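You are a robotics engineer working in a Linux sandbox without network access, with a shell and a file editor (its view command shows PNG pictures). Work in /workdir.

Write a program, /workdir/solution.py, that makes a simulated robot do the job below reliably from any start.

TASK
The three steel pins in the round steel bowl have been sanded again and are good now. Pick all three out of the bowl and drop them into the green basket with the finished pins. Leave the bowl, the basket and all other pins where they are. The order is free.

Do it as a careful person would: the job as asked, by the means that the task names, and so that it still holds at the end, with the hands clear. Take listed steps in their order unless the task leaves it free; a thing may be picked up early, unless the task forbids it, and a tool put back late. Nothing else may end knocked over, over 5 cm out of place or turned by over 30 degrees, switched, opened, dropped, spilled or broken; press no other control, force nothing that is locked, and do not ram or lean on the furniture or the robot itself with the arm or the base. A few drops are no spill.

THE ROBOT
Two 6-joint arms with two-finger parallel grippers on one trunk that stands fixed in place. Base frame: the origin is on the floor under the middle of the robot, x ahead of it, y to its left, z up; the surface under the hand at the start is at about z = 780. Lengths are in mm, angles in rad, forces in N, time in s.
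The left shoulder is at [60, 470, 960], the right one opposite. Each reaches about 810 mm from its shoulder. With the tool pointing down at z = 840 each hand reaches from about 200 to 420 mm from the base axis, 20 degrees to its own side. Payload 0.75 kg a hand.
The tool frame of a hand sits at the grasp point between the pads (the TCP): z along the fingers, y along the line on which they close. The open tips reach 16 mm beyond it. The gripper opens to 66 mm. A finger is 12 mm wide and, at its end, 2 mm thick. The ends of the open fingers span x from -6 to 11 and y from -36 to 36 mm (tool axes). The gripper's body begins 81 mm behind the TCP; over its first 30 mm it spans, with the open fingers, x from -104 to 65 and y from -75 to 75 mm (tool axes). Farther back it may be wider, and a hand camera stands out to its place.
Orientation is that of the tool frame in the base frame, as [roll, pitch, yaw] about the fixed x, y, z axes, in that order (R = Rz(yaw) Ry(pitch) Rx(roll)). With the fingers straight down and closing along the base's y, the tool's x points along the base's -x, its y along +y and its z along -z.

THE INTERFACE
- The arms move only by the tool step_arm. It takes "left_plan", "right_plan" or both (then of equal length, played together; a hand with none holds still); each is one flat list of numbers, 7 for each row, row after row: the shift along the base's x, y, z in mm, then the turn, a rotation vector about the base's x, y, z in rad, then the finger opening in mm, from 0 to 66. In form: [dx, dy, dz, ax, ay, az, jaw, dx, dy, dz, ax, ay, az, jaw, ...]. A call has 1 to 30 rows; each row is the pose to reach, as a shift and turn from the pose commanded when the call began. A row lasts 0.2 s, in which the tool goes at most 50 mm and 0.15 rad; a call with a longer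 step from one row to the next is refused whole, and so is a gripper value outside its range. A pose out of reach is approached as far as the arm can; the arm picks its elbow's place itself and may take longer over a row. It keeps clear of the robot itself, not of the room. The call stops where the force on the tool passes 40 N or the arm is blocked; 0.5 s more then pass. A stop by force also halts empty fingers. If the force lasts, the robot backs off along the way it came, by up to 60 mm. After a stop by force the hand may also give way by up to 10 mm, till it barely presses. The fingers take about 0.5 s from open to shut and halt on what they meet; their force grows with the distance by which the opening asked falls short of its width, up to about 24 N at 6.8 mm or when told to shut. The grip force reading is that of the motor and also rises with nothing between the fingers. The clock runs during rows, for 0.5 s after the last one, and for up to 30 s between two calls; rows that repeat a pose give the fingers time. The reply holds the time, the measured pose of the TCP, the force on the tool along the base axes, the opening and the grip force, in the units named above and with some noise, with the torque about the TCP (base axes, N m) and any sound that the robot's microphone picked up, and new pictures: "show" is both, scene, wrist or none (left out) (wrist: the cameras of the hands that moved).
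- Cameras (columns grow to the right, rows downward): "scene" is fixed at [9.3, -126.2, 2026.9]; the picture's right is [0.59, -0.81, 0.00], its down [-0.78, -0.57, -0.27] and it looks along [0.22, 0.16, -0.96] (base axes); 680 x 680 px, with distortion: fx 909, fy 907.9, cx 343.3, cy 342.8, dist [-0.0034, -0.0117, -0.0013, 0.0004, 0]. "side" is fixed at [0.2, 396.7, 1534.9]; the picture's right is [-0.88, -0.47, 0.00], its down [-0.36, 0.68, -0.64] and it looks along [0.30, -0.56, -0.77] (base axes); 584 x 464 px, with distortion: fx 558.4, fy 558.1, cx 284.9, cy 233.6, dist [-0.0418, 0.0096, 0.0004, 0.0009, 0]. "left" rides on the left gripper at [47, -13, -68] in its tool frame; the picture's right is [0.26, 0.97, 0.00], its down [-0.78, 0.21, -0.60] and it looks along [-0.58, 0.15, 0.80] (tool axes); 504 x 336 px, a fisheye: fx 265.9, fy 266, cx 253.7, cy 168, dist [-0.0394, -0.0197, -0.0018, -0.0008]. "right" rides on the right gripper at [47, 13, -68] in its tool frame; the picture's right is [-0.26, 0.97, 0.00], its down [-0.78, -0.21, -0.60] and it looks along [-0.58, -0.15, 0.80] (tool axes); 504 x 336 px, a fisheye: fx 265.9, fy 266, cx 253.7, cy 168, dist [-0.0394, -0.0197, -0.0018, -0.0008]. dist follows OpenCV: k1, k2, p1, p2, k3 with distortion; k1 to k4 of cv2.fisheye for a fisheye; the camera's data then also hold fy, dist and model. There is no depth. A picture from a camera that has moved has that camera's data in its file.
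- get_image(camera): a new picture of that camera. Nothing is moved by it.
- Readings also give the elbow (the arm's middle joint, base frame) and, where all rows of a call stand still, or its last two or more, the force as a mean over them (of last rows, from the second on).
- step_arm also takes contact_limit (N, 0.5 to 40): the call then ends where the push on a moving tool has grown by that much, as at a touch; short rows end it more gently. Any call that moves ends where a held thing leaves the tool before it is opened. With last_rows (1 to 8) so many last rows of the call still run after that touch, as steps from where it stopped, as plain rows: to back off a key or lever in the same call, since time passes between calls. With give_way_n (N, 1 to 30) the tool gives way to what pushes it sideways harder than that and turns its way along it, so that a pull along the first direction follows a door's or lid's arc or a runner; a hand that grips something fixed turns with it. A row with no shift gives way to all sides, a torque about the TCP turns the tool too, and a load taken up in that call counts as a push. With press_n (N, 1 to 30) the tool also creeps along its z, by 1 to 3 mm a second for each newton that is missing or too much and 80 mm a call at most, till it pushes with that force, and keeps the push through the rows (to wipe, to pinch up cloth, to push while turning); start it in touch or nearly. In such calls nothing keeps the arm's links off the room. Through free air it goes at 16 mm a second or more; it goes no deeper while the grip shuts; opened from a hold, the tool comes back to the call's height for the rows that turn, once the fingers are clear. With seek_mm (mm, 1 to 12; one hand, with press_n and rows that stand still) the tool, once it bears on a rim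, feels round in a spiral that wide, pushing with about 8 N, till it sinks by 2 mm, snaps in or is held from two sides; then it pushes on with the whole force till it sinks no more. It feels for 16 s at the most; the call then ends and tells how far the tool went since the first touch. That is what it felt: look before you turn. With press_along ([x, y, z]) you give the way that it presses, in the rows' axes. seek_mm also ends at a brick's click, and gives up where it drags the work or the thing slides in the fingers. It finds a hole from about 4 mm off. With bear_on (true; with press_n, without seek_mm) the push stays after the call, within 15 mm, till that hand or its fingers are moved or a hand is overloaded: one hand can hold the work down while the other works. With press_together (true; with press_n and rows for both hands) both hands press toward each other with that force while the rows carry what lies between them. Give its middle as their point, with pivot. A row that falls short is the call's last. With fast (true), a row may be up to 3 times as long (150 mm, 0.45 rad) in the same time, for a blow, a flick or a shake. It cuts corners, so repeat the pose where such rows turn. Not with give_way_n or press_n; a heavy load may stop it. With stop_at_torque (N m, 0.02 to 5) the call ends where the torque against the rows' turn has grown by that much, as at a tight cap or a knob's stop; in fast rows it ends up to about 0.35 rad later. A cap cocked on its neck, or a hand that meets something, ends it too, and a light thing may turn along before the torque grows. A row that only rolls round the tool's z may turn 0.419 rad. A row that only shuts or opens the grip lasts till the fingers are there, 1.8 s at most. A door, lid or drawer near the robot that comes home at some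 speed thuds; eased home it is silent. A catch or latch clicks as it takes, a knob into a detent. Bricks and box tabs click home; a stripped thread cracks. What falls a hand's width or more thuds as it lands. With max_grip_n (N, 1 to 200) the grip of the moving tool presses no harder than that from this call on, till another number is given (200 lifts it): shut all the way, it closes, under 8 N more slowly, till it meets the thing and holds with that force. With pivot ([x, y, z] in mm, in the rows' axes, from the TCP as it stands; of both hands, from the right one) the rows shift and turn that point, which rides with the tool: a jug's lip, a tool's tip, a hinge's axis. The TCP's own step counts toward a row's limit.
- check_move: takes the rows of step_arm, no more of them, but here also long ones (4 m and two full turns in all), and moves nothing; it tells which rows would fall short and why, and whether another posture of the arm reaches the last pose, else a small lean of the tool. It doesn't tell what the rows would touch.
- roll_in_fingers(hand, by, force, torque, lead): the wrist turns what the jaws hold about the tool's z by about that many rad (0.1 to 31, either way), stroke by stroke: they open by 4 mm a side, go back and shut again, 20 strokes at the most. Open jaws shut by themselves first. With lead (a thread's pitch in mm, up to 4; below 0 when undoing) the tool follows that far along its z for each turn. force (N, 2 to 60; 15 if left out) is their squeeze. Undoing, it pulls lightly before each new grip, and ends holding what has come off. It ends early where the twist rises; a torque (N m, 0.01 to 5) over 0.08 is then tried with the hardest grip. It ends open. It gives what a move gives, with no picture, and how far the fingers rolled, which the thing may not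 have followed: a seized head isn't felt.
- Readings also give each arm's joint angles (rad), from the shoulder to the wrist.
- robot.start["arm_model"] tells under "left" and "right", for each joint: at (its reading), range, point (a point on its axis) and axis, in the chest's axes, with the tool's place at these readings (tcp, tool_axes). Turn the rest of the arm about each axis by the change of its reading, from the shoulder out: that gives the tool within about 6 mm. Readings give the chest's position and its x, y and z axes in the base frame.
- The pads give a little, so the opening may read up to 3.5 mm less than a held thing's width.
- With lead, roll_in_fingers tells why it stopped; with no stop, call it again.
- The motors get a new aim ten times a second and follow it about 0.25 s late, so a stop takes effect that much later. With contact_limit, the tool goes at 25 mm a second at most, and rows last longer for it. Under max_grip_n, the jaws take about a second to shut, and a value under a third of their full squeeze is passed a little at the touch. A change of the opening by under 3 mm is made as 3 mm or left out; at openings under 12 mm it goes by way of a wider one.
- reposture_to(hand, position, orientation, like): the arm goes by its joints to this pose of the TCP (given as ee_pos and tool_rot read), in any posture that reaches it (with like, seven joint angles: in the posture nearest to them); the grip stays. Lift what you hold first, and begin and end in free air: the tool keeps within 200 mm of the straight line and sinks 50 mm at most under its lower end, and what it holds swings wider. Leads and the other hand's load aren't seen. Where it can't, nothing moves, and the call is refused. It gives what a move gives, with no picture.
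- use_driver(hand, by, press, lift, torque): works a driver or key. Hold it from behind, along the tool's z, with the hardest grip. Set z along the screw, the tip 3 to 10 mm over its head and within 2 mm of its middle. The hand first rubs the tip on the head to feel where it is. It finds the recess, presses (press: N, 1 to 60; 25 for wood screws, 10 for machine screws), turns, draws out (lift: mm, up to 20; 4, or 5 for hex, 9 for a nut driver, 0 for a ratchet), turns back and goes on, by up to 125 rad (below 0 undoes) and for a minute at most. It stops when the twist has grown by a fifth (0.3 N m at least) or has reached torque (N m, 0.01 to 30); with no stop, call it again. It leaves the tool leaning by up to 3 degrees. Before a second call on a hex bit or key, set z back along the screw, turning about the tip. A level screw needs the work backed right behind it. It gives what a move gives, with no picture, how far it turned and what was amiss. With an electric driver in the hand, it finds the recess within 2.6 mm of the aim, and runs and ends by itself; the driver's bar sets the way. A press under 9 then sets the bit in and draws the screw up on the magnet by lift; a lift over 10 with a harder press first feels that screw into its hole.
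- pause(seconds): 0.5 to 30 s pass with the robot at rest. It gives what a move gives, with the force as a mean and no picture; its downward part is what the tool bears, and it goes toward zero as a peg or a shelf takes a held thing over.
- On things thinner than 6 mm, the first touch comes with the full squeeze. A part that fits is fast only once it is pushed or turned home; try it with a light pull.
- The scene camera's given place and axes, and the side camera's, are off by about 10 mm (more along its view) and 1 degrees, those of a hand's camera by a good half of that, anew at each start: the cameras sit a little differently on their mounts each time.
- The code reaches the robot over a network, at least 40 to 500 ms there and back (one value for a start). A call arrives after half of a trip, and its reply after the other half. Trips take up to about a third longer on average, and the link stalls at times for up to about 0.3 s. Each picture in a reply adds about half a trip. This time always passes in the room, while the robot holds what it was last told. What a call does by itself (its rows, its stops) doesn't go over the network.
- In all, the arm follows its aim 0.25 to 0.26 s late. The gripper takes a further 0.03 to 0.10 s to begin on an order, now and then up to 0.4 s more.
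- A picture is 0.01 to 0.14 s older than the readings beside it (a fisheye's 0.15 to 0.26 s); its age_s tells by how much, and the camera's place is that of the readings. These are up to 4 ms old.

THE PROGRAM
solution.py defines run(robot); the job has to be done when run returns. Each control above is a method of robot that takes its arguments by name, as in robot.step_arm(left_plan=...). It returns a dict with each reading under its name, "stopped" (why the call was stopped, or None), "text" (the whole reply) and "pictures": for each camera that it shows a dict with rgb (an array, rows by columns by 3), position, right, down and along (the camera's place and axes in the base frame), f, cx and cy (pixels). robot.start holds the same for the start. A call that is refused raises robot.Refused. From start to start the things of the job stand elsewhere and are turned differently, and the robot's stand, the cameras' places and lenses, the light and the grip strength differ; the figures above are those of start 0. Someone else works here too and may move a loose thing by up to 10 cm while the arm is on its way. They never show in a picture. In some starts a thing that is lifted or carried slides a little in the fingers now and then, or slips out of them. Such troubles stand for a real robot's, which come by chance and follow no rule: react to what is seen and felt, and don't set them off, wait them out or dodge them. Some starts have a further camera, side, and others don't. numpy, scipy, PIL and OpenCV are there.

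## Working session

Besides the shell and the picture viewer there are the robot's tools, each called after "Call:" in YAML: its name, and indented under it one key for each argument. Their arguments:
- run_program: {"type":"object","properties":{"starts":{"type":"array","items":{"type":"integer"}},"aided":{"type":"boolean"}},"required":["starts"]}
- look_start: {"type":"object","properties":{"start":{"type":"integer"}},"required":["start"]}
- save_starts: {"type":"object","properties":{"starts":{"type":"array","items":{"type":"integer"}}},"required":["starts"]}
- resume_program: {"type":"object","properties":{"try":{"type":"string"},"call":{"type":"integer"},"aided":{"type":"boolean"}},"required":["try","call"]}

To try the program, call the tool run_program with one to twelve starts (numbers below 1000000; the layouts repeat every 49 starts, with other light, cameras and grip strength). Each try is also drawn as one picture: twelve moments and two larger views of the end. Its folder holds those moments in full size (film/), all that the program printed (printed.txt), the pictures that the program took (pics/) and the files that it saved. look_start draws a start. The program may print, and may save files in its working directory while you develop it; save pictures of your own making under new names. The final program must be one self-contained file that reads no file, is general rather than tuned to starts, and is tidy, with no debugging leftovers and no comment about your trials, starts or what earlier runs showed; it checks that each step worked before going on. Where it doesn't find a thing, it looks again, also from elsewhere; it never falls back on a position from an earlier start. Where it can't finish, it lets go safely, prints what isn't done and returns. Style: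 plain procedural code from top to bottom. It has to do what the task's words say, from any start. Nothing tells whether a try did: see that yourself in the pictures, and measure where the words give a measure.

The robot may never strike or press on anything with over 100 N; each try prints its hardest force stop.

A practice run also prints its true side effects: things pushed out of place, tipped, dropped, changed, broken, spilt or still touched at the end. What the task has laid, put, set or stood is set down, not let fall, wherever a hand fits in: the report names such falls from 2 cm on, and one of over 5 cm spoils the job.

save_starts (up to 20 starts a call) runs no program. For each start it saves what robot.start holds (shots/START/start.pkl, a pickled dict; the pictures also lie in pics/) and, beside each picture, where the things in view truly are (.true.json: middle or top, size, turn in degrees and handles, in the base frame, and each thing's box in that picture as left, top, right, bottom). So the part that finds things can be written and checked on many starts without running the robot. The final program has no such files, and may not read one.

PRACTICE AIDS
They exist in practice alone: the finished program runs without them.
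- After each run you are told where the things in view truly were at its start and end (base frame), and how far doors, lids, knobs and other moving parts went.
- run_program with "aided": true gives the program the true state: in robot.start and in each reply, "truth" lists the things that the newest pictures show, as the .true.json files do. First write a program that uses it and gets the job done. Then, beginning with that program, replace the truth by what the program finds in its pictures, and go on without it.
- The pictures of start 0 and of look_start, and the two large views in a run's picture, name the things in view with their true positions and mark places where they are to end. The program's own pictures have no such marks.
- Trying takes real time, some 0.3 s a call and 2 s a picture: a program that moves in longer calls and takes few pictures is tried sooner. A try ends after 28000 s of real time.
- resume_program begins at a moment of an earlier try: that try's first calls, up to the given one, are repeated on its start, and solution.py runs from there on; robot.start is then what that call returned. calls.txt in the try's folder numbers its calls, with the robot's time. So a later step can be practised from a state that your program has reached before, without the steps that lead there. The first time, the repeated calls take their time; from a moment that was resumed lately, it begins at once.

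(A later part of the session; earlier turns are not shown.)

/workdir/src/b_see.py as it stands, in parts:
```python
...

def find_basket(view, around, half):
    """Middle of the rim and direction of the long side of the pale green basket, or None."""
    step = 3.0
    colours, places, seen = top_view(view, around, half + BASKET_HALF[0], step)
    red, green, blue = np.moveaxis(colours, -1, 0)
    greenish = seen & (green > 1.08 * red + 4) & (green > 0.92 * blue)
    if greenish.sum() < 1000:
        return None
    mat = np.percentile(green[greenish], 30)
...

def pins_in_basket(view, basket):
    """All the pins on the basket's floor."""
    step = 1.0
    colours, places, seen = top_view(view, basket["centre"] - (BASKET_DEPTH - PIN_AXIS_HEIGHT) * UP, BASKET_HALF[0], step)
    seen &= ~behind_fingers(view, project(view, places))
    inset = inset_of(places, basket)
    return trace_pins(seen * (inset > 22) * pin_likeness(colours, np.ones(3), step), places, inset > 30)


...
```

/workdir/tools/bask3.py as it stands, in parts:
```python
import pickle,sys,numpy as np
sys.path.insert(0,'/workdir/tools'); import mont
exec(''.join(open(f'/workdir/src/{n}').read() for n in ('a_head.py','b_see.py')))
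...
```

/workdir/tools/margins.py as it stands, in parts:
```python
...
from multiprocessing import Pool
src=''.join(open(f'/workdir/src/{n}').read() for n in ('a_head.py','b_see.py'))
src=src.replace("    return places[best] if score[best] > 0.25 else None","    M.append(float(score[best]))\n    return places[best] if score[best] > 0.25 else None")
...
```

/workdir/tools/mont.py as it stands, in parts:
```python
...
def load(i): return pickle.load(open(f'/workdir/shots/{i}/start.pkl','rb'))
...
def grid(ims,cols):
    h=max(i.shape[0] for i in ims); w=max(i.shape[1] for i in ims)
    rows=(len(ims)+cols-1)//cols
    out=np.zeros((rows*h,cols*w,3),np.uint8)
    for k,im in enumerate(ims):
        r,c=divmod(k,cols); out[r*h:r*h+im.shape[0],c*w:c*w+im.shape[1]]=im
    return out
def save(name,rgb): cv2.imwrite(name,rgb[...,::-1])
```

Call:
run_program:
  starts: [98,99,100,101,102,103,104,105,106,107]
  aided: true

```text
start 98: the program ran to its end; ended at 168 s after 108 calls; force stops 0; side effects: steel bowl was pushed out of place; steel bowl was to be left alone; picture: runs/015_start98/film.png
truly, at the start (base frame, mm): rejected pin middle [296.0, -102.0, 788.0], turned -82.0 degrees; green basket middle [371.0, 129.0, 817.0], turned 87.0 degrees; rejected pin middle [310.0, -107.0, 788.0], turned 95.0 degrees; rejected pin middle [324.0, -105.0, 788.0], turned -96.0 degrees; rough pin middle [392.0, -268.0, 796.0], turned -170.0 degrees; rough pin middle [415.0, -246.0, 800.0], turned -138.0 degrees; rough pin middle [421.0, -258.0, 797.0], turned -93.0 degrees; rough pin middle [428.0, -249.0, 798.0], turned 120.0 degrees; rough pin middle [389.0, -259.0, 795.0], turned -165.0 degrees; rough pin middle [414.0, -293.0, 791.0],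 turned 60.0 degrees; rough pin middle [409.0, -258.0, 793.0], turned -72.0 degrees; rough pin middle [425.0, -303.0, 791.0], turned -148.0 degrees; rough pin middle [394.0, -299.0, 789.0], turned -104.0 degrees; rough pin middle [425.0, -330.0, 791.0], turned 178.0 degrees; finished pin middle [351.0, 96.0, 787.0], turned 91.0 degrees; rough pin middle [464.0, -253.0, 799.0], turned 166.0 degrees
truly, at the end (base frame, mm): rejected pin middle [270.0, 73.0, 787.0], turned -113.0 degrees; green basket middle [371.0, 129.0, 817.0], turned 87.0 degrees; rejected pin middle [291.0, 71.0, 787.0], turned 65.0 degrees; rejected pin middle [251.0, 76.0, 787.0], turned -111.0 degrees; on-off key middle [289.0, 469.0, 817.0], slid to -0.0 (shut 0.0, open 2.0); tare key middle [282.0, 505.0, 817.0], slid to -0.0 (shut 0.0, open 2.0); sanding sponge middle [305.0, -372.0, 793.0]; parts scale middle [342.0, 537.0, 802.0], turned -80.0 degrees; rough pin middle [390.0, -381.0, 784.0], turned 125.0 degrees; rough pin middle [371.0, -343.0, 784.0], turned 83.0 degrees; rough pin middle [388.0, -365.0, 784.0], turned -47.0 degrees; rough pin middle [393.0, -353.0, 784.0], turned 128.0 degrees; rough pin middle [429.0, -435.0, 784.0], turned 35.0 degrees; rough pin middle [418.0, -380.0, 784.0], turned 59.0 degrees; rough pin middle [415.0, -368.0, 784.0], turned 47.0 degrees; rough pin middle [412.0, -344.0, 784.0], turned 80.0 degrees
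truly, parts that move: on-off key slides from 0 (shut) to 2 (open) mm: -0 at the start, -0 to -0 on the way, -0 at the end; tare key slides from 0 (shut) to 2 (open) mm: -0 at the start, -0 to -0 on the way, -0 at the end
Done: all three pins are in the basket.

start 99: the program ran to its end; ended at 143 s after 94 calls; force stops 0; side effects: steel bowl was pushed out of place; steel bowl was to be left alone; picture: runs/015_start99/film.png
truly, at the start (base frame, mm): rejected pin middle [346.0, -52.0, 788.0], turned -82.0 degrees; green basket middle [479.0, 239.0, 817.0], turned 5.0 degrees; rejected pin middle [360.0, -57.0, 788.0], turned 95.0 degrees; rejected pin middle [374.0, -55.0, 788.0], turned -96.0 degrees; steel bowl middle [360.0, -55.0, 809.0], turned -90.0 degrees; rough pin middle [416.0, -125.0, 784.0], turned -156.0 degrees; finished pin middle [444.0, 254.0, 787.0], turned 8.0 degrees; finished pin middle [456.0, 228.0, 787.0], turned 85.0 degrees; rough pin middle [402.0, -191.0, 784.0], turned 62.0 degrees; rough pin middle [407.0, -207.0, 788.0], turned -153.0 degrees; rough pin middle [439.0, -209.0, 795.0], turned -165.0 degrees; rough pin middle [453.0, -184.0, 793.0], turned 30.0 degrees; rough pin middle [438.0, -186.0, 784.0], turned -9.0 degrees; rough pin middle [426.0, -204.0, 784.0], turned -32.0 degrees; rough pin middle [410.0, -219.0, 784.0], turned -146.0 degrees; rough pin middle [443.0, -218.0, 796.0], turned -170.0 degrees
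truly, at the end (base frame, mm): rejected pin middle [453.0, 113.0, 790.0], turned -82.0 degrees; green basket middle [479.0, 239.0, 817.0], turned 4.0 degrees; rejected pin middle [445.0, 118.0, 787.0], turned 45.0 degrees; rejected pin middle [428.0, 121.0, 787.0], turned -121.0 degrees; on-off key middle [339.0, 519.0, 817.0], slid to -0.0 (shut 0.0, open 2.0); tare key middle [332.0, 555.0, 817.0], slid to -0.0 (shut 0.0, open 2.0); sanding sponge middle [355.0, -322.0, 793.0]; parts scale middle [392.0, 587.0, 802.0], turned -80.0 degrees; pink rag middle [409.0, -590.0, 783.0], its own corners [[355.0, -546.0, 781.0], [353.0, -551.0, 783.0], [354.0, -553.0, 784.0], [357.0, -548.0, 787.0]], 27% lying open; rough pin middle [440.0, -331.0, 784.0], turned 125.0 degrees; rough pin middle [438.0, -315.0, 784.0], turned -47.0 degrees; rough pin middle [421.0, -293.0, 784.0], turned 83.0 degrees; rough pin middle [479.0, -385.0, 784.0], turned 35.0 degrees; rough pin middle [443.0, -303.0, 784.0], turned 128.0 degrees; rough pin middle [468.0, -329.0, 784.0], turned 59.0 degrees; rough pin middle [465.0, -318.0, 784.0], turned 47.0 degrees
truly, parts that move: on-off key slides from 0 (shut) to 2 (open) mm: -0 at the start, -0 to -0 on the way, -0 at the end; tare key slides from 0 (shut) to 2 (open) mm: -0 at the start, -0 to -0 on the way, -0 at the end
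Done: all three pins are in the basket.

start 100: the program ran to its end; ended at 193 s after 106 calls; force stops 0; side effects: steel bowl was pushed out of place; steel bowl was to be left alone; picture: runs/015_start100/film.png
truly, at the start (base frame, mm): rejected pin middle [346.0, -52.0, 788.0], turned -82.0 degrees; green basket middle [552.0, 164.0, 817.0], turned -90.0 degrees; rejected pin middle [360.0, -57.0, 788.0], turned 95.0 degrees; rejected pin middle [374.0, -55.0, 788.0], turned -96.0 degrees; steel bowl middle [360.0, -55.0, 809.0], turned -90.0 degrees; finished pin middle [538.0, 117.0, 787.0], turned 13.0 degrees; rough pin middle [416.0, -125.0, 784.0], turned -156.0 degrees; finished pin middle [543.0, 188.0, 787.0], turned -10.0 degrees; rough pin middle [402.0, -191.0, 784.0], turned 62.0 degrees; rough pin middle [407.0, -207.0, 788.0], turned -153.0 degrees; finished pin middle [558.0, 142.0, 787.0], turned -144.0 degrees; rough pin middle [410.0, -219.0, 784.0], turned -146.0 degrees; rough pin middle [439.0, -209.0, 795.0], turned -165.0 degrees; rough pin middle [453.0, -184.0, 793.0], turned 30.0 degrees; rough pin middle [426.0, -204.0, 784.0], turned -32.0 degrees; rough pin middle [438.0, -186.0, 784.0], turned -9.0 degrees
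truly, at the end (base frame, mm): rejected pin middle [445.0, 110.0, 787.0], turned -126.0 degrees; green basket middle [552.0, 164.0, 817.0], turned -90.0 degrees; rejected pin middle [462.0, 115.0, 787.0], turned 53.0 degrees; rejected pin middle [431.0, 112.0, 787.0], turned -125.0 degrees; on-off key middle [339.0, 519.0, 817.0], slid to -0.0 (shut 0.0, open 2.0); tare key middle [332.0, 555.0, 817.0], slid to -0.0 (shut 0.0, open 2.0); sanding sponge middle [355.0, -322.0, 793.0]; parts scale middle [392.0, 587.0, 802.0], turned -80.0 degrees; pink rag middle [408.0, -590.0, 783.0], its own corners [[355.0, -546.0, 781.0], [353.0, -551.0, 783.0], [354.0, -553.0, 784.0], [356.0, -548.0, 787.0]], 27% lying open; rough pin middle [440.0, -331.0, 784.0], turned 125.0 degrees; rough pin middle [438.0, -315.0, 784.0], turned -47.0 degrees; rough pin middle [421.0, -293.0, 784.0], turned 83.0 degrees; rough pin middle [479.0, -385.0, 784.0], turned 35.0 degrees; rough pin middle [443.0, -303.0, 784.0], turned 128.0 degrees; rough pin middle [468.0, -330.0, 784.0], turned 59.0 degrees; rough pin middle [465.0, -318.0, 784.0], turned 47.0 degrees
truly, parts that move: on-off key slides from 0 (shut) to 2 (open) mm: -0 at the start, -0 to -0 on the way, -0 at the end; tare key slides from 0 (shut) to 2 (open) mm: -0 at the start, -0 to -0 on the way, -0 at the end
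Done: all three pins are in the basket.

start 101: the program ran to its end; ended at 184 s after 106 calls; force stops 0; side effects: steel bowl was pushed out of place; steel bowl was to be left alone; picture: runs/015_start101/film.png
truly, at the start (base frame, mm): rejected pin middle [296.0, -52.0, 788.0], turned -82.0 degrees; green basket middle [508.0, 218.0, 817.0], turned -85.0 degrees; rejected pin middle [310.0, -57.0, 788.0], turned 95.0 degrees; rejected pin middle [324.0, -55.0, 788.0], turned -96.0 degrees; steel bowl middle [310.0, -55.0, 809.0], turned -90.0 degrees; rough pin middle [366.0, -125.0, 784.0], turned -156.0 degrees; rough pin middle [352.0, -191.0, 784.0], turned 62.0 degrees; rough pin middle [357.0, -207.0, 788.0], turned -153.0 degrees; rough pin middle [389.0, -209.0, 795.0], turned -165.0 degrees; rough pin middle [403.0, -184.0, 793.0], turned 30.0 degrees; rough pin middle [415.0, -195.0, 800.0], turned -138.0 degrees; rough pin middle [393.0, -218.0, 796.0], turned -170.0 degrees; rough pin middle [388.0, -186.0, 784.0], turned -9.0 degrees; rough pin middle [402.0, -162.0, 784.0], turned 36.0 degrees; rough pin middle [376.0, -204.0, 784.0], turned -32.0 degrees; rough pin middle [412.0, -191.0, 792.0], turned 56.0 degrees
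truly, at the end (base frame, mm): rejected pin middle [429.0, 159.0, 787.0], turned -119.0 degrees; green basket middle [508.0, 218.0, 817.0], turned -85.0 degrees; rejected pin middle [406.0, 195.0, 787.0], turned 64.0 degrees; rejected pin middle [404.0, 155.0, 787.0], turned -118.0 degrees; on-off key middle [289.0, 519.0, 817.0], slid to -0.0 (shut 0.0, open 2.0); tare key middle [282.0, 555.0, 817.0], slid to -0.0 (shut 0.0, open 2.0); sanding sponge middle [305.0, -322.0, 793.0]; parts scale middle [342.0, 587.0, 802.0], turned -80.0 degrees; rough pin middle [390.0, -331.0, 784.0], turned 125.0 degrees; rough pin middle [429.0, -385.0, 784.0], turned 35.0 degrees; rough pin middle [388.0, -315.0, 784.0], turned -47.0 degrees; pink rag middle [359.0, -590.0, 783.0], its own corners [[305.0, -546.0, 781.0], [303.0, -551.0, 783.0], [304.0, -553.0, 784.0], [307.0, -548.0, 787.0]], 27% lying open; rough pin middle [371.0, -293.0, 784.0], turned 83.0 degrees; rough pin middle [418.0, -329.0, 784.0], turned 59.0 degrees; rough pin middle [393.0, -303.0, 784.0], turned 128.0 degrees; rough pin middle [415.0, -318.0, 784.0], turned 47.0 degrees
truly, parts that move: on-off key slides from 0 (shut) to 2 (open) mm: -0 at the start, -0 to -0 on the way, -0 at the end; tare key slides from 0 (shut) to 2 (open) mm: -0 at the start, -0 to -0 on the way, -0 at the end
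Done: all three pins are in the basket.

start 102: the program ran to its end; ended at 147 s after 94 calls; force stops 0; side effects: basket was pushed out of place; picture: runs/015_start102/film.png
truly, at the start (base frame, mm): rejected pin middle [296.0, -152.0, 788.0], turned -82.0 degrees; green basket middle [420.0, 71.0, 817.0], turned -94.0 degrees; rejected pin middle [310.0, -157.0, 788.0], turned 95.0 degrees; rejected pin middle [324.0, -155.0, 788.0], turned -96.0 degrees; finished pin middle [403.0, 25.0, 787.0], turned 10.0 degrees; rough pin middle [389.0, -309.0, 795.0], turned -165.0 degrees; steel bowl middle [310.0, -155.0, 809.0], turned -90.0 degrees; rough pin middle [357.0, -307.0, 788.0], turned -153.0 degrees; rough pin middle [415.0, -296.0, 800.0], turned -138.0 degrees; rough pin middle [392.0, -318.0, 796.0], turned -170.0 degrees; rough pin middle [352.0, -291.0, 784.0], turned 62.0 degrees; rough pin middle [403.0, -284.0, 793.0], turned 30.0 degrees; finished pin middle [412.0, 96.0, 787.0], turned -14.0 degrees; finished pin middle [425.0, 48.0, 787.0], turned -147.0 degrees; rough pin middle [366.0, -225.0, 784.0], turned -156.0 degrees; rough pin middle [409.0, -308.0, 793.0], turned -72.0 degrees
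truly, at the end (base frame, mm): rejected pin middle [342.0, 69.0, 787.0], turned -120.0 degrees; green basket middle [456.0, 120.0, 817.0], turned -93.0 degrees; rejected pin middle [400.0, 65.0, 787.0], turned 56.0 degrees; rejected pin middle [369.0, 66.0, 787.0], turned -122.0 degrees; tare key middle [282.0, 455.0, 817.0], slid to -0.0 (shut 0.0, open 2.0); on-off key middle [289.0, 419.0, 817.0], slid to -0.0 (shut 0.0, open 2.0); sanding sponge middle [305.0, -422.0, 793.0]; parts scale middle [342.0, 487.0, 802.0], turned -80.0 degrees; rough pin middle [371.0, -393.0, 784.0], turned 83.0 degrees; rough pin middle [388.0, -415.0, 784.0], turned -47.0 degrees; rough pin middle [390.0, -431.0, 784.0], turned 125.0 degrees; rough pin middle [393.0, -403.0, 784.0], turned 128.0 degrees; rough pin middle [398.0, -379.0, 784.0], turned -161.0 degrees; rough pin middle [389.0, -360.0, 784.0], turned -79.0 degrees; rough pin middle [415.0, -418.0, 784.0], turned 47.0 degrees; rough pin middle [377.0, -339.0, 784.0], turned 9.0 degrees
truly, parts that move: tare key slides from 0 (shut) to 2 (open) mm: -0 at the start, -0 to -0 on the way, -0 at the end; on-off key slides from 0 (shut) to 2 (open) mm: -0 at the start, -0 to -0 on the way, -0 at the end
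Done: all three pins are in the basket.

start 103: the program ran to its end; ended at 147 s after 100 calls; force stops 0; side effects: basket was pushed out of place; picture: runs/015_start103/film.png
truly, at the start (base frame, mm): rejected pin middle [296.0, -102.0, 788.0], turned -82.0 degrees; green basket middle [462.0, 121.0, 817.0], turned 90.0 degrees; rejected pin middle [310.0, -107.0, 788.0], turned 95.0 degrees; rejected pin middle [324.0, -105.0, 788.0], turned -96.0 degrees; steel bowl middle [310.0, -105.0, 809.0], turned -90.0 degrees; rough pin middle [366.0, -175.0, 784.0], turned -156.0 degrees; finished pin middle [444.0, 87.0, 787.0], turned 94.0 degrees; finished pin middle [456.0, 143.0, 787.0], turned 37.0 degrees; rough pin middle [352.0, -241.0, 784.0], turned 62.0 degrees; rough pin middle [357.0, -257.0, 788.0], turned -153.0 degrees; rough pin middle [403.0, -234.0, 793.0], turned 30.0 degrees; finished pin middle [471.0, 97.0, 787.0], turned 170.0 degrees; rough pin middle [402.0, -212.0, 784.0], turned 36.0 degrees; rough pin middle [388.0, -236.0, 784.0], turned -9.0 degrees; rough pin middle [389.0, -259.0, 795.0], turned -165.0 degrees; rough pin middle [415.0, -245.0, 800.0], turned -138.0 degrees
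truly, at the end (base frame, mm): rejected pin middle [367.0, 132.0, 787.0], turned -120.0 degrees; green basket middle [429.0, 181.0, 817.0], turned 87.0 degrees; rejected pin middle [332.0, 134.0, 787.0], turned 64.0 degrees; rejected pin middle [312.0, 133.0, 787.0], turned -115.0 degrees; on-off key middle [289.0, 469.0, 817.0], slid to -0.0 (shut 0.0, open 2.0); tare key middle [282.0, 505.0, 817.0], slid to -0.0 (shut 0.0, open 2.0); sanding sponge middle [305.0, -372.0, 793.0]; parts scale middle [342.0, 537.0, 802.0], turned -80.0 degrees; rough pin middle [390.0, -381.0, 784.0], turned 125.0 degrees; rough pin middle [388.0, -365.0, 784.0], turned -47.0 degrees; rough pin middle [371.0, -343.0, 784.0], turned 83.0 degrees; rough pin middle [393.0, -353.0, 784.0], turned 128.0 degrees; rough pin middle [429.0, -435.0, 784.0], turned 35.0 degrees; rough pin middle [418.0, -379.0, 784.0], turned 59.0 degrees; rough pin middle [415.0, -368.0, 784.0], turned 47.0 degrees; rough pin middle [412.0, -344.0, 784.0], turned 80.0 degrees
truly, parts that move: on-off key slides from 0 (shut) to 2 (open) mm: -0 at the start, -0 to -0 on the way, -0 at the end; tare key slides from 0 (shut) to 2 (open) mm: -0 at the start, -0 to -0 on the way, -0 at the end
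Done: all three pins are in the basket.

start 104: the program ran to its end; ended at 159 s after 100 calls; force stops 0; side effects: steel bowl was pushed out of place; steel bowl was to be left alone; picture: runs/015_start104/film.png
truly, at the start (base frame, mm): rejected pin middle [296.0, -152.0, 788.0], turned -82.0 degrees; green basket middle [481.0, 90.0, 817.0], turned 77.0 degrees; rejected pin middle [310.0, -157.0, 788.0], turned 95.0 degrees; rejected pin middle [324.0, -155.0, 788.0], turned -96.0 degrees; steel bowl middle [310.0, -155.0, 809.0], turned -90.0 degrees; open pin bag middle [558.0, -169.0, 881.0]; rough pin middle [415.0, -295.0, 800.0], turned -138.0 degrees; rough pin middle [403.0, -284.0, 793.0], turned 30.0 degrees; rough pin middle [366.0, -225.0, 784.0], turned -156.0 degrees; rough pin middle [389.0, -309.0, 795.0], turned -165.0 degrees; rough pin middle [393.0, -318.0, 796.0], turned -170.0 degrees; rough pin middle [443.0, -252.0, 797.0], turned 99.0 degrees; rough pin middle [357.0, -307.0, 788.0], turned -153.0 degrees; rough pin middle [412.0, -291.0, 792.0], turned 56.0 degrees; rough pin middle [428.0, -299.0, 798.0], turned 120.0 degrees; rough pin middle [422.0, -308.0, 797.0], turned -93.0 degrees
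truly, at the end (base frame, mm): rejected pin middle [354.0, 56.0, 787.0], turned -120.0 degrees; green basket middle [481.0, 90.0, 817.0], turned 77.0 degrees; rejected pin middle [377.0, 55.0, 787.0], turned 58.0 degrees; rejected pin middle [391.0, 46.0, 787.0], turned -124.0 degrees; tare key middle [282.0, 455.0, 817.0], slid to -0.0 (shut 0.0, open 2.0); on-off key middle [289.0, 419.0, 817.0], slid to -0.0 (shut 0.0, open 2.0); sanding sponge middle [305.0, -422.0, 793.0]; parts scale middle [342.0, 487.0, 802.0], turned -80.0 degrees; rough pin middle [371.0, -393.0, 784.0], turned 83.0 degrees; rough pin middle [388.0, -415.0, 784.0], turned -47.0 degrees; rough pin middle [390.0, -431.0, 784.0], turned 125.0 degrees; rough pin middle [393.0, -403.0, 784.0], turned 128.0 degrees; rough pin middle [398.0, -379.0, 784.0], turned -161.0 degrees; rough pin middle [415.0, -418.0, 784.0], turned 47.0 degrees; rough pin middle [389.0, -360.0, 784.0], turned -79.0 degrees; rough pin middle [418.0, -429.0, 784.0], turned 59.0 degrees
truly, parts that move: tare key slides from 0 (shut) to 2 (open) mm: -0 at the start, -0 to -0 on the way, -0 at the end; on-off key slides from 0 (shut) to 2 (open) mm: -0 at the start, -0 to -0 on the way, -0 at the end
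Done: all three pins are in the basket.

start 105: the program ran to its end; ended at 162 s after 101 calls; force stops 0; side effects: basket was pushed out of place; picture: runs/015_start105/film.png
truly, at the start (base frame, mm): rejected pin middle [346.0, -102.0, 788.0], turned -82.0 degrees; green basket middle [408.0, 231.0, 817.0], turned -98.0 degrees; rejected pin middle [360.0, -107.0, 788.0], turned 95.0 degrees; rejected pin middle [374.0, -105.0, 788.0], turned -96.0 degrees; finished pin middle [387.0, 187.0, 787.0], turned 5.0 degrees; finished pin middle [411.0, 208.0, 787.0], turned -152.0 degrees; finished pin middle [402.0, 256.0, 787.0], turned -18.0 degrees; finished pin middle [431.0, 262.0, 787.0], turned -94.0 degrees; steel bowl middle [360.0, -105.0, 809.0], turned -90.0 degrees; rough pin middle [402.0, -241.0, 784.0], turned 62.0 degrees; rough pin middle [416.0, -175.0, 784.0], turned -156.0 degrees; rough pin middle [407.0, -257.0, 788.0], turned -153.0 degrees; rough pin middle [439.0, -259.0, 795.0], turned -165.0 degrees; rough pin middle [443.0, -268.0, 796.0], turned -170.0 degrees; rough pin middle [453.0, -234.0, 793.0], turned 30.0 degrees; rough pin middle [410.0, -269.0, 784.0], turned -146.0 degrees
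truly, at the end (base frame, mm): rejected pin middle [337.0, 206.0, 787.0], turned -102.0 degrees; green basket middle [477.0, 228.0, 817.0], turned -102.0 degrees; rejected pin middle [363.0, 305.0, 787.0], turned -107.0 degrees; rejected pin middle [392.0, 166.0, 787.0], turned -169.0 degrees; on-off key middle [339.0, 469.0, 817.0], slid to -0.0 (shut 0.0, open 2.0); tare key middle [332.0, 505.0, 817.0], slid to -0.0 (shut 0.0, open 2.0); sanding sponge middle [355.0, -372.0, 793.0]; parts scale middle [392.0, 537.0, 802.0], turned -80.0 degrees; rough pin middle [421.0, -343.0, 784.0], turned 83.0 degrees; rough pin middle [440.0, -381.0, 784.0], turned 125.0 degrees; rough pin middle [438.0, -365.0, 784.0], turned -47.0 degrees; rough pin middle [443.0, -353.0, 784.0], turned 128.0 degrees; rough pin middle [468.0, -379.0, 784.0], turned 59.0 degrees; rough pin middle [479.0, -435.0, 784.0], turned 35.0 degrees; rough pin middle [465.0, -368.0, 784.0], turned 47.0 degrees; rough pin middle [448.0, -329.0, 784.0], turned -161.0 degrees
truly, parts that move: on-off key slides from 0 (shut) to 2 (open) mm: -0 at the start, -0 to -0 on the way, -0 at the end; tare key slides from 0 (shut) to 2 (open) mm: -0 at the start, -0 to -0 on the way, -0 at the end
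Done: all three pins are in the basket.

start 106: the program ran to its end; ended at 956 s after 486 calls; force stops 0; side effects: none; picture: runs/015_start106/film.png
truly, at the start (base frame, mm): rejected pin middle [296.0, -102.0, 788.0], turned -82.0 degrees; green basket middle [393.0, 179.0, 817.0], turned 92.0 degrees; rejected pin middle [310.0, -107.0, 788.0], turned 95.0 degrees; rejected pin middle [324.0, -105.0, 788.0], turned -96.0 degrees; rough pin middle [415.0, -245.0, 800.0], turned -138.0 degrees; rough pin middle [393.0, -268.0, 796.0], turned -170.0 degrees; rough pin middle [422.0, -258.0, 797.0], turned -93.0 degrees; rough pin middle [428.0, -249.0, 798.0], turned 120.0 degrees; rough pin middle [389.0, -259.0, 795.0], turned -165.0 degrees; rough pin middle [409.0, -258.0, 793.0], turned -72.0 degrees; rough pin middle [450.0, -233.0, 799.0], turned -2.0 degrees; rough pin middle [403.0, -234.0, 793.0], turned 30.0 degrees; rough pin middle [412.0, -241.0, 792.0], turned 56.0 degrees; rough pin middle [439.0, -227.0, 796.0], turned 30.0 degrees; rough pin middle [393.0, -263.0, 789.0], turned 113.0 degrees; rough pin middle [464.0, -253.0, 799.0], turned 166.0 degrees
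truly, at the end (base frame, mm): rejected pin middle [276.0, -102.0, 788.0], turned -83.0 degrees; green basket middle [393.0, 179.0, 817.0], turned 92.0 degrees; rejected pin middle [303.0, -100.0, 788.0], turned 47.0 degrees; rejected pin middle [333.0, -108.0, 788.0], turned -106.0 degrees; on-off key middle [289.0, 469.0, 817.0], slid to -0.0 (shut 0.0, open 2.0); tare key middle [282.0, 505.0, 817.0], slid to -0.0 (shut 0.0, open 2.0); sanding sponge middle [305.0, -372.0, 793.0]; parts scale middle [342.0, 537.0, 802.0], turned -80.0 degrees; rough pin middle [390.0, -381.0, 784.0], turned 125.0 degrees; rough pin middle [371.0, -343.0, 784.0], turned 83.0 degrees; rough pin middle [388.0, -365.0, 784.0], turned -47.0 degrees; rough pin middle [393.0, -353.0, 784.0], turned 128.0 degrees; rough pin middle [429.0, -435.0, 784.0], turned 35.0 degrees; rough pin middle [418.0, -379.0, 784.0], turned 59.0 degrees; rough pin middle [415.0, -368.0, 784.0], turned 47.0 degrees; rough pin middle [412.0, -344.0, 784.0], turned 80.0 degrees
truly, parts that move: on-off key slides from 0 (shut) to 2 (open) mm: -0 at the start, -0 to -0 on the way, -0 at the end; tare key slides from 0 (shut) to 2 (open) mm: -0 at the start, -0 to -0 on the way, -0 at the end
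Not done: 0 of 3 pins are seen in the basket; a pin could not be grasped and carried.

start 107: the program ran to its end; ended at 842 s after 485 calls; force stops 0; side effects: basket was pushed out of place; picture: runs/015_start107/film.png
truly, at the start (base frame, mm): rejected pin middle [346.0, -102.0, 788.0], turned -82.0 degrees; green basket middle [527.0, 161.0, 817.0], turned 91.0 degrees; rejected pin middle [360.0, -107.0, 788.0], turned 95.0 degrees; rejected pin middle [374.0, -105.0, 788.0], turned -96.0 degrees; rough pin middle [407.0, -257.0, 788.0], turned -153.0 degrees; rough pin middle [402.0, -241.0, 784.0], turned 62.0 degrees; rough pin middle [439.0, -259.0, 795.0], turned -165.0 degrees; rough pin middle [443.0, -268.0, 796.0], turned -170.0 degrees; steel bowl middle [360.0, -105.0, 809.0], turned -90.0 degrees; rough pin middle [410.0, -269.0, 784.0], turned -146.0 degrees; rough pin middle [465.0, -245.0, 800.0], turned -138.0 degrees; rough pin middle [453.0, -234.0, 793.0], turned 30.0 degrees; rough pin middle [426.0, -254.0, 784.0], turned -32.0 degrees; rough pin middle [431.0, -270.0, 787.0], turned 20.0 degrees; rough pin middle [416.0, -175.0, 784.0], turned -156.0 degrees; rough pin middle [438.0, -236.0, 784.0], turned -9.0 degrees
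truly, at the end (base frame, mm): rejected pin middle [325.0, -103.0, 788.0], turned -82.0 degrees; green basket middle [482.0, 187.0, 817.0], turned 107.0 degrees; rejected pin middle [357.0, -95.0, 788.0], turned 42.0 degrees; rejected pin middle [393.0, -111.0, 788.0], turned -116.0 degrees; on-off key middle [339.0, 469.0, 817.0], slid to -0.0 (shut 0.0, open 2.0); tare key middle [332.0, 505.0, 817.0], slid to -0.0 (shut 0.0, open 2.0); sanding sponge middle [355.0, -372.0, 793.0]; parts scale middle [392.0, 537.0, 802.0], turned -80.0 degrees; rough pin middle [421.0, -343.0, 784.0], turned 83.0 degrees; rough pin middle [440.0, -381.0, 784.0], turned 125.0 degrees; rough pin middle [438.0, -365.0, 784.0], turned -47.0 degrees; rough pin middle [443.0, -353.0, 784.0], turned 128.0 degrees; rough pin middle [479.0, -435.0, 784.0], turned 35.0 degrees; rough pin middle [468.0, -379.0, 784.0], turned 59.0 degrees; rough pin middle [465.0, -368.0, 784.0], turned 47.0 degrees; rough pin middle [448.0, -329.0, 784.0], turned -161.0 degrees
truly, parts that move: on-off key slides from 0 (shut) to 2 (open) mm: -0 at the start, -0 to -0 on the way, -0 at the end; tare key slides from 0 (shut) to 2 (open) mm: -0 at the start, -0 to -0 on the way, -0 at the end
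Not done: 0 of 3 pins are seen in the basket; a pin could not be grasped and carried.
```

```bash
cd /workdir && grep -v "steer\|down \|floor\|eased" runs/015_start106/notes.txt | head -48 | cut -c1-130; python3 - <<'E'
import pickle,sys,numpy as np
sys.path.insert(0,'/workdir/tools'); import mont
exec(''.join(open(f'/workdir/src/{n}').read() for n in ('a_head.py','b_see.py')))
ims=[]
for r in ('106','107'):
    L=pickle.load(open(f'/workdir/runs/015_start{r}/log.pkl','rb')); n=0
    for l in L:
        if l[1] in('find_basket','pins_in_basket') and 'fingers' in l[2][0] and n<6:
            im=l[2][0]['rgb'].copy(); n+=1
            cv2.putText(im,l[1]+' '+str(None if l[3] is None else len(l[3])),(5,20),0,0.7,(255,0,0),2); ims.append(cv2.resize(im,None,fx=.66,fy=.66))
mont.save('/workdir/view/blind.png',mont.grid(ims,4))
E
```

```text
#0 t0 CASE (none, 0, (0, 0), blind)
#3 t5   . find_bowl None
#11 t20   . fit_mount [41.5 16.3 -71.3]
#13 t23   . find_bowl None
#15 t29   . find_bowl [308.0 -100.0 835.5]
#17 t33   . find_bowl [310.0 -94.0 835.5]
#17 t33   . fit_rim [308.7 -97.3 837.8]
#17 t33   . seek_bowl [308.7 -97.3 837.8]
#19 t36   . find_bowl [306.7 -93.3 837.8]
#19 t36   . fit_rim [306.1 -94.2 839.1]
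#21 t40   . find_bowl [306.1 -100.2 839.1]
#21 t40   . fit_rim [306.5 -98.6 838.6]
#21 t40 lean [-1.6 -0.1 -3.9] [308.9 -101.8 838.1] [4.0 8.9] 159
#23 t43   . find_bowl [308.9 -103.8 838.1]
#23 t43   . fit_rim [309.0 -101.2 837.5]
#23 t43 lean [-1.2 0.1 -3.8] [308.7 -100.6 838.0] [3.7 7.8] 231
#23 t43   . calibrate_lean [308.7 -100.6 838.0]
#26 t47   . find_bowl None
#28 t49   . find_bowl None
#30 t55   . find_bowl [310.0 -100.0 835.5]
#32 t59   . find_bowl [310.0 -94.0 835.5]
#32 t59   . fit_rim [308.4 -97.4 838.0]
#32 t59   . seek_bowl [308.4 -97.4 838.0]
#34 t62   . find_bowl [308.4 -93.4 838.0]
#34 t62   . fit_rim [306.2 -94.1 839.3]
#36 t65   . find_bowl [304.2 -98.1 839.3]
#36 t65   . fit_rim [306.5 -98.2 838.7]
#36 t65 lean [-1.4 -0.0 -3.7] [308.8 -101.2 838.2] [3.4 7.9] 157
#38 t68   . find_bowl [308.8 -103.2 838.2]
#38 t68   . fit_rim [308.8 -100.9 837.8]
#38 t68 lean [-1.4 0.1 -3.6] [308.5 -100.9 838.0] [3.5 7.4] 228
#38 t68   . calibrate_lean [308.5 -100.9 838.0]
#39 t72   . calibrate [308.5 -100.9 838.0]
#41 t72   . find_basket None
#43 t79   . find_basket {centre:[388.0 179.5 854.5] angle:0.06 match:0.43}
#44 t79   . pins_in_basket ()
#46 t86   . pins_in_basket ({centre:[413.0 160.5 789.5] angle:3.06 match:0.84}, {centre:[381.2 148.6 789.5] angle:1.73 match:0.79}
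#46 t86 count 2 0 0 0 [0.0 0.0 0.0]
#48 t92   . find_bowl [308.5 -102.9 838.0]
#48 t92   . fit_rim [308.5 -100.5 837.5]
#48 t92   . find_pins ({centre:[294.0 -97.5 789.5] angle:1.69 match:0.80}, {centre:[309.0 -103.5 789.5] angle:1.68 match:0.76}, {c
#51 t99   . find_pins ({centre:[294.0 -97.7 789.5] angle:1.72 match:0.78}, {centre:[308.5 -103.0 789.5] angle:1.66 match:0.70}, {c
#51 t99 refind [0.0 -0.2 0.0] 1.56 0.78 32.00
#56 t106   . lower_onto True
#57 t108 shut 5.10 0.89 16.50 9.17 0.00
#57 t108   . pick True
#60 t113   . find_basket None
#62 t117   . find_basket None
```

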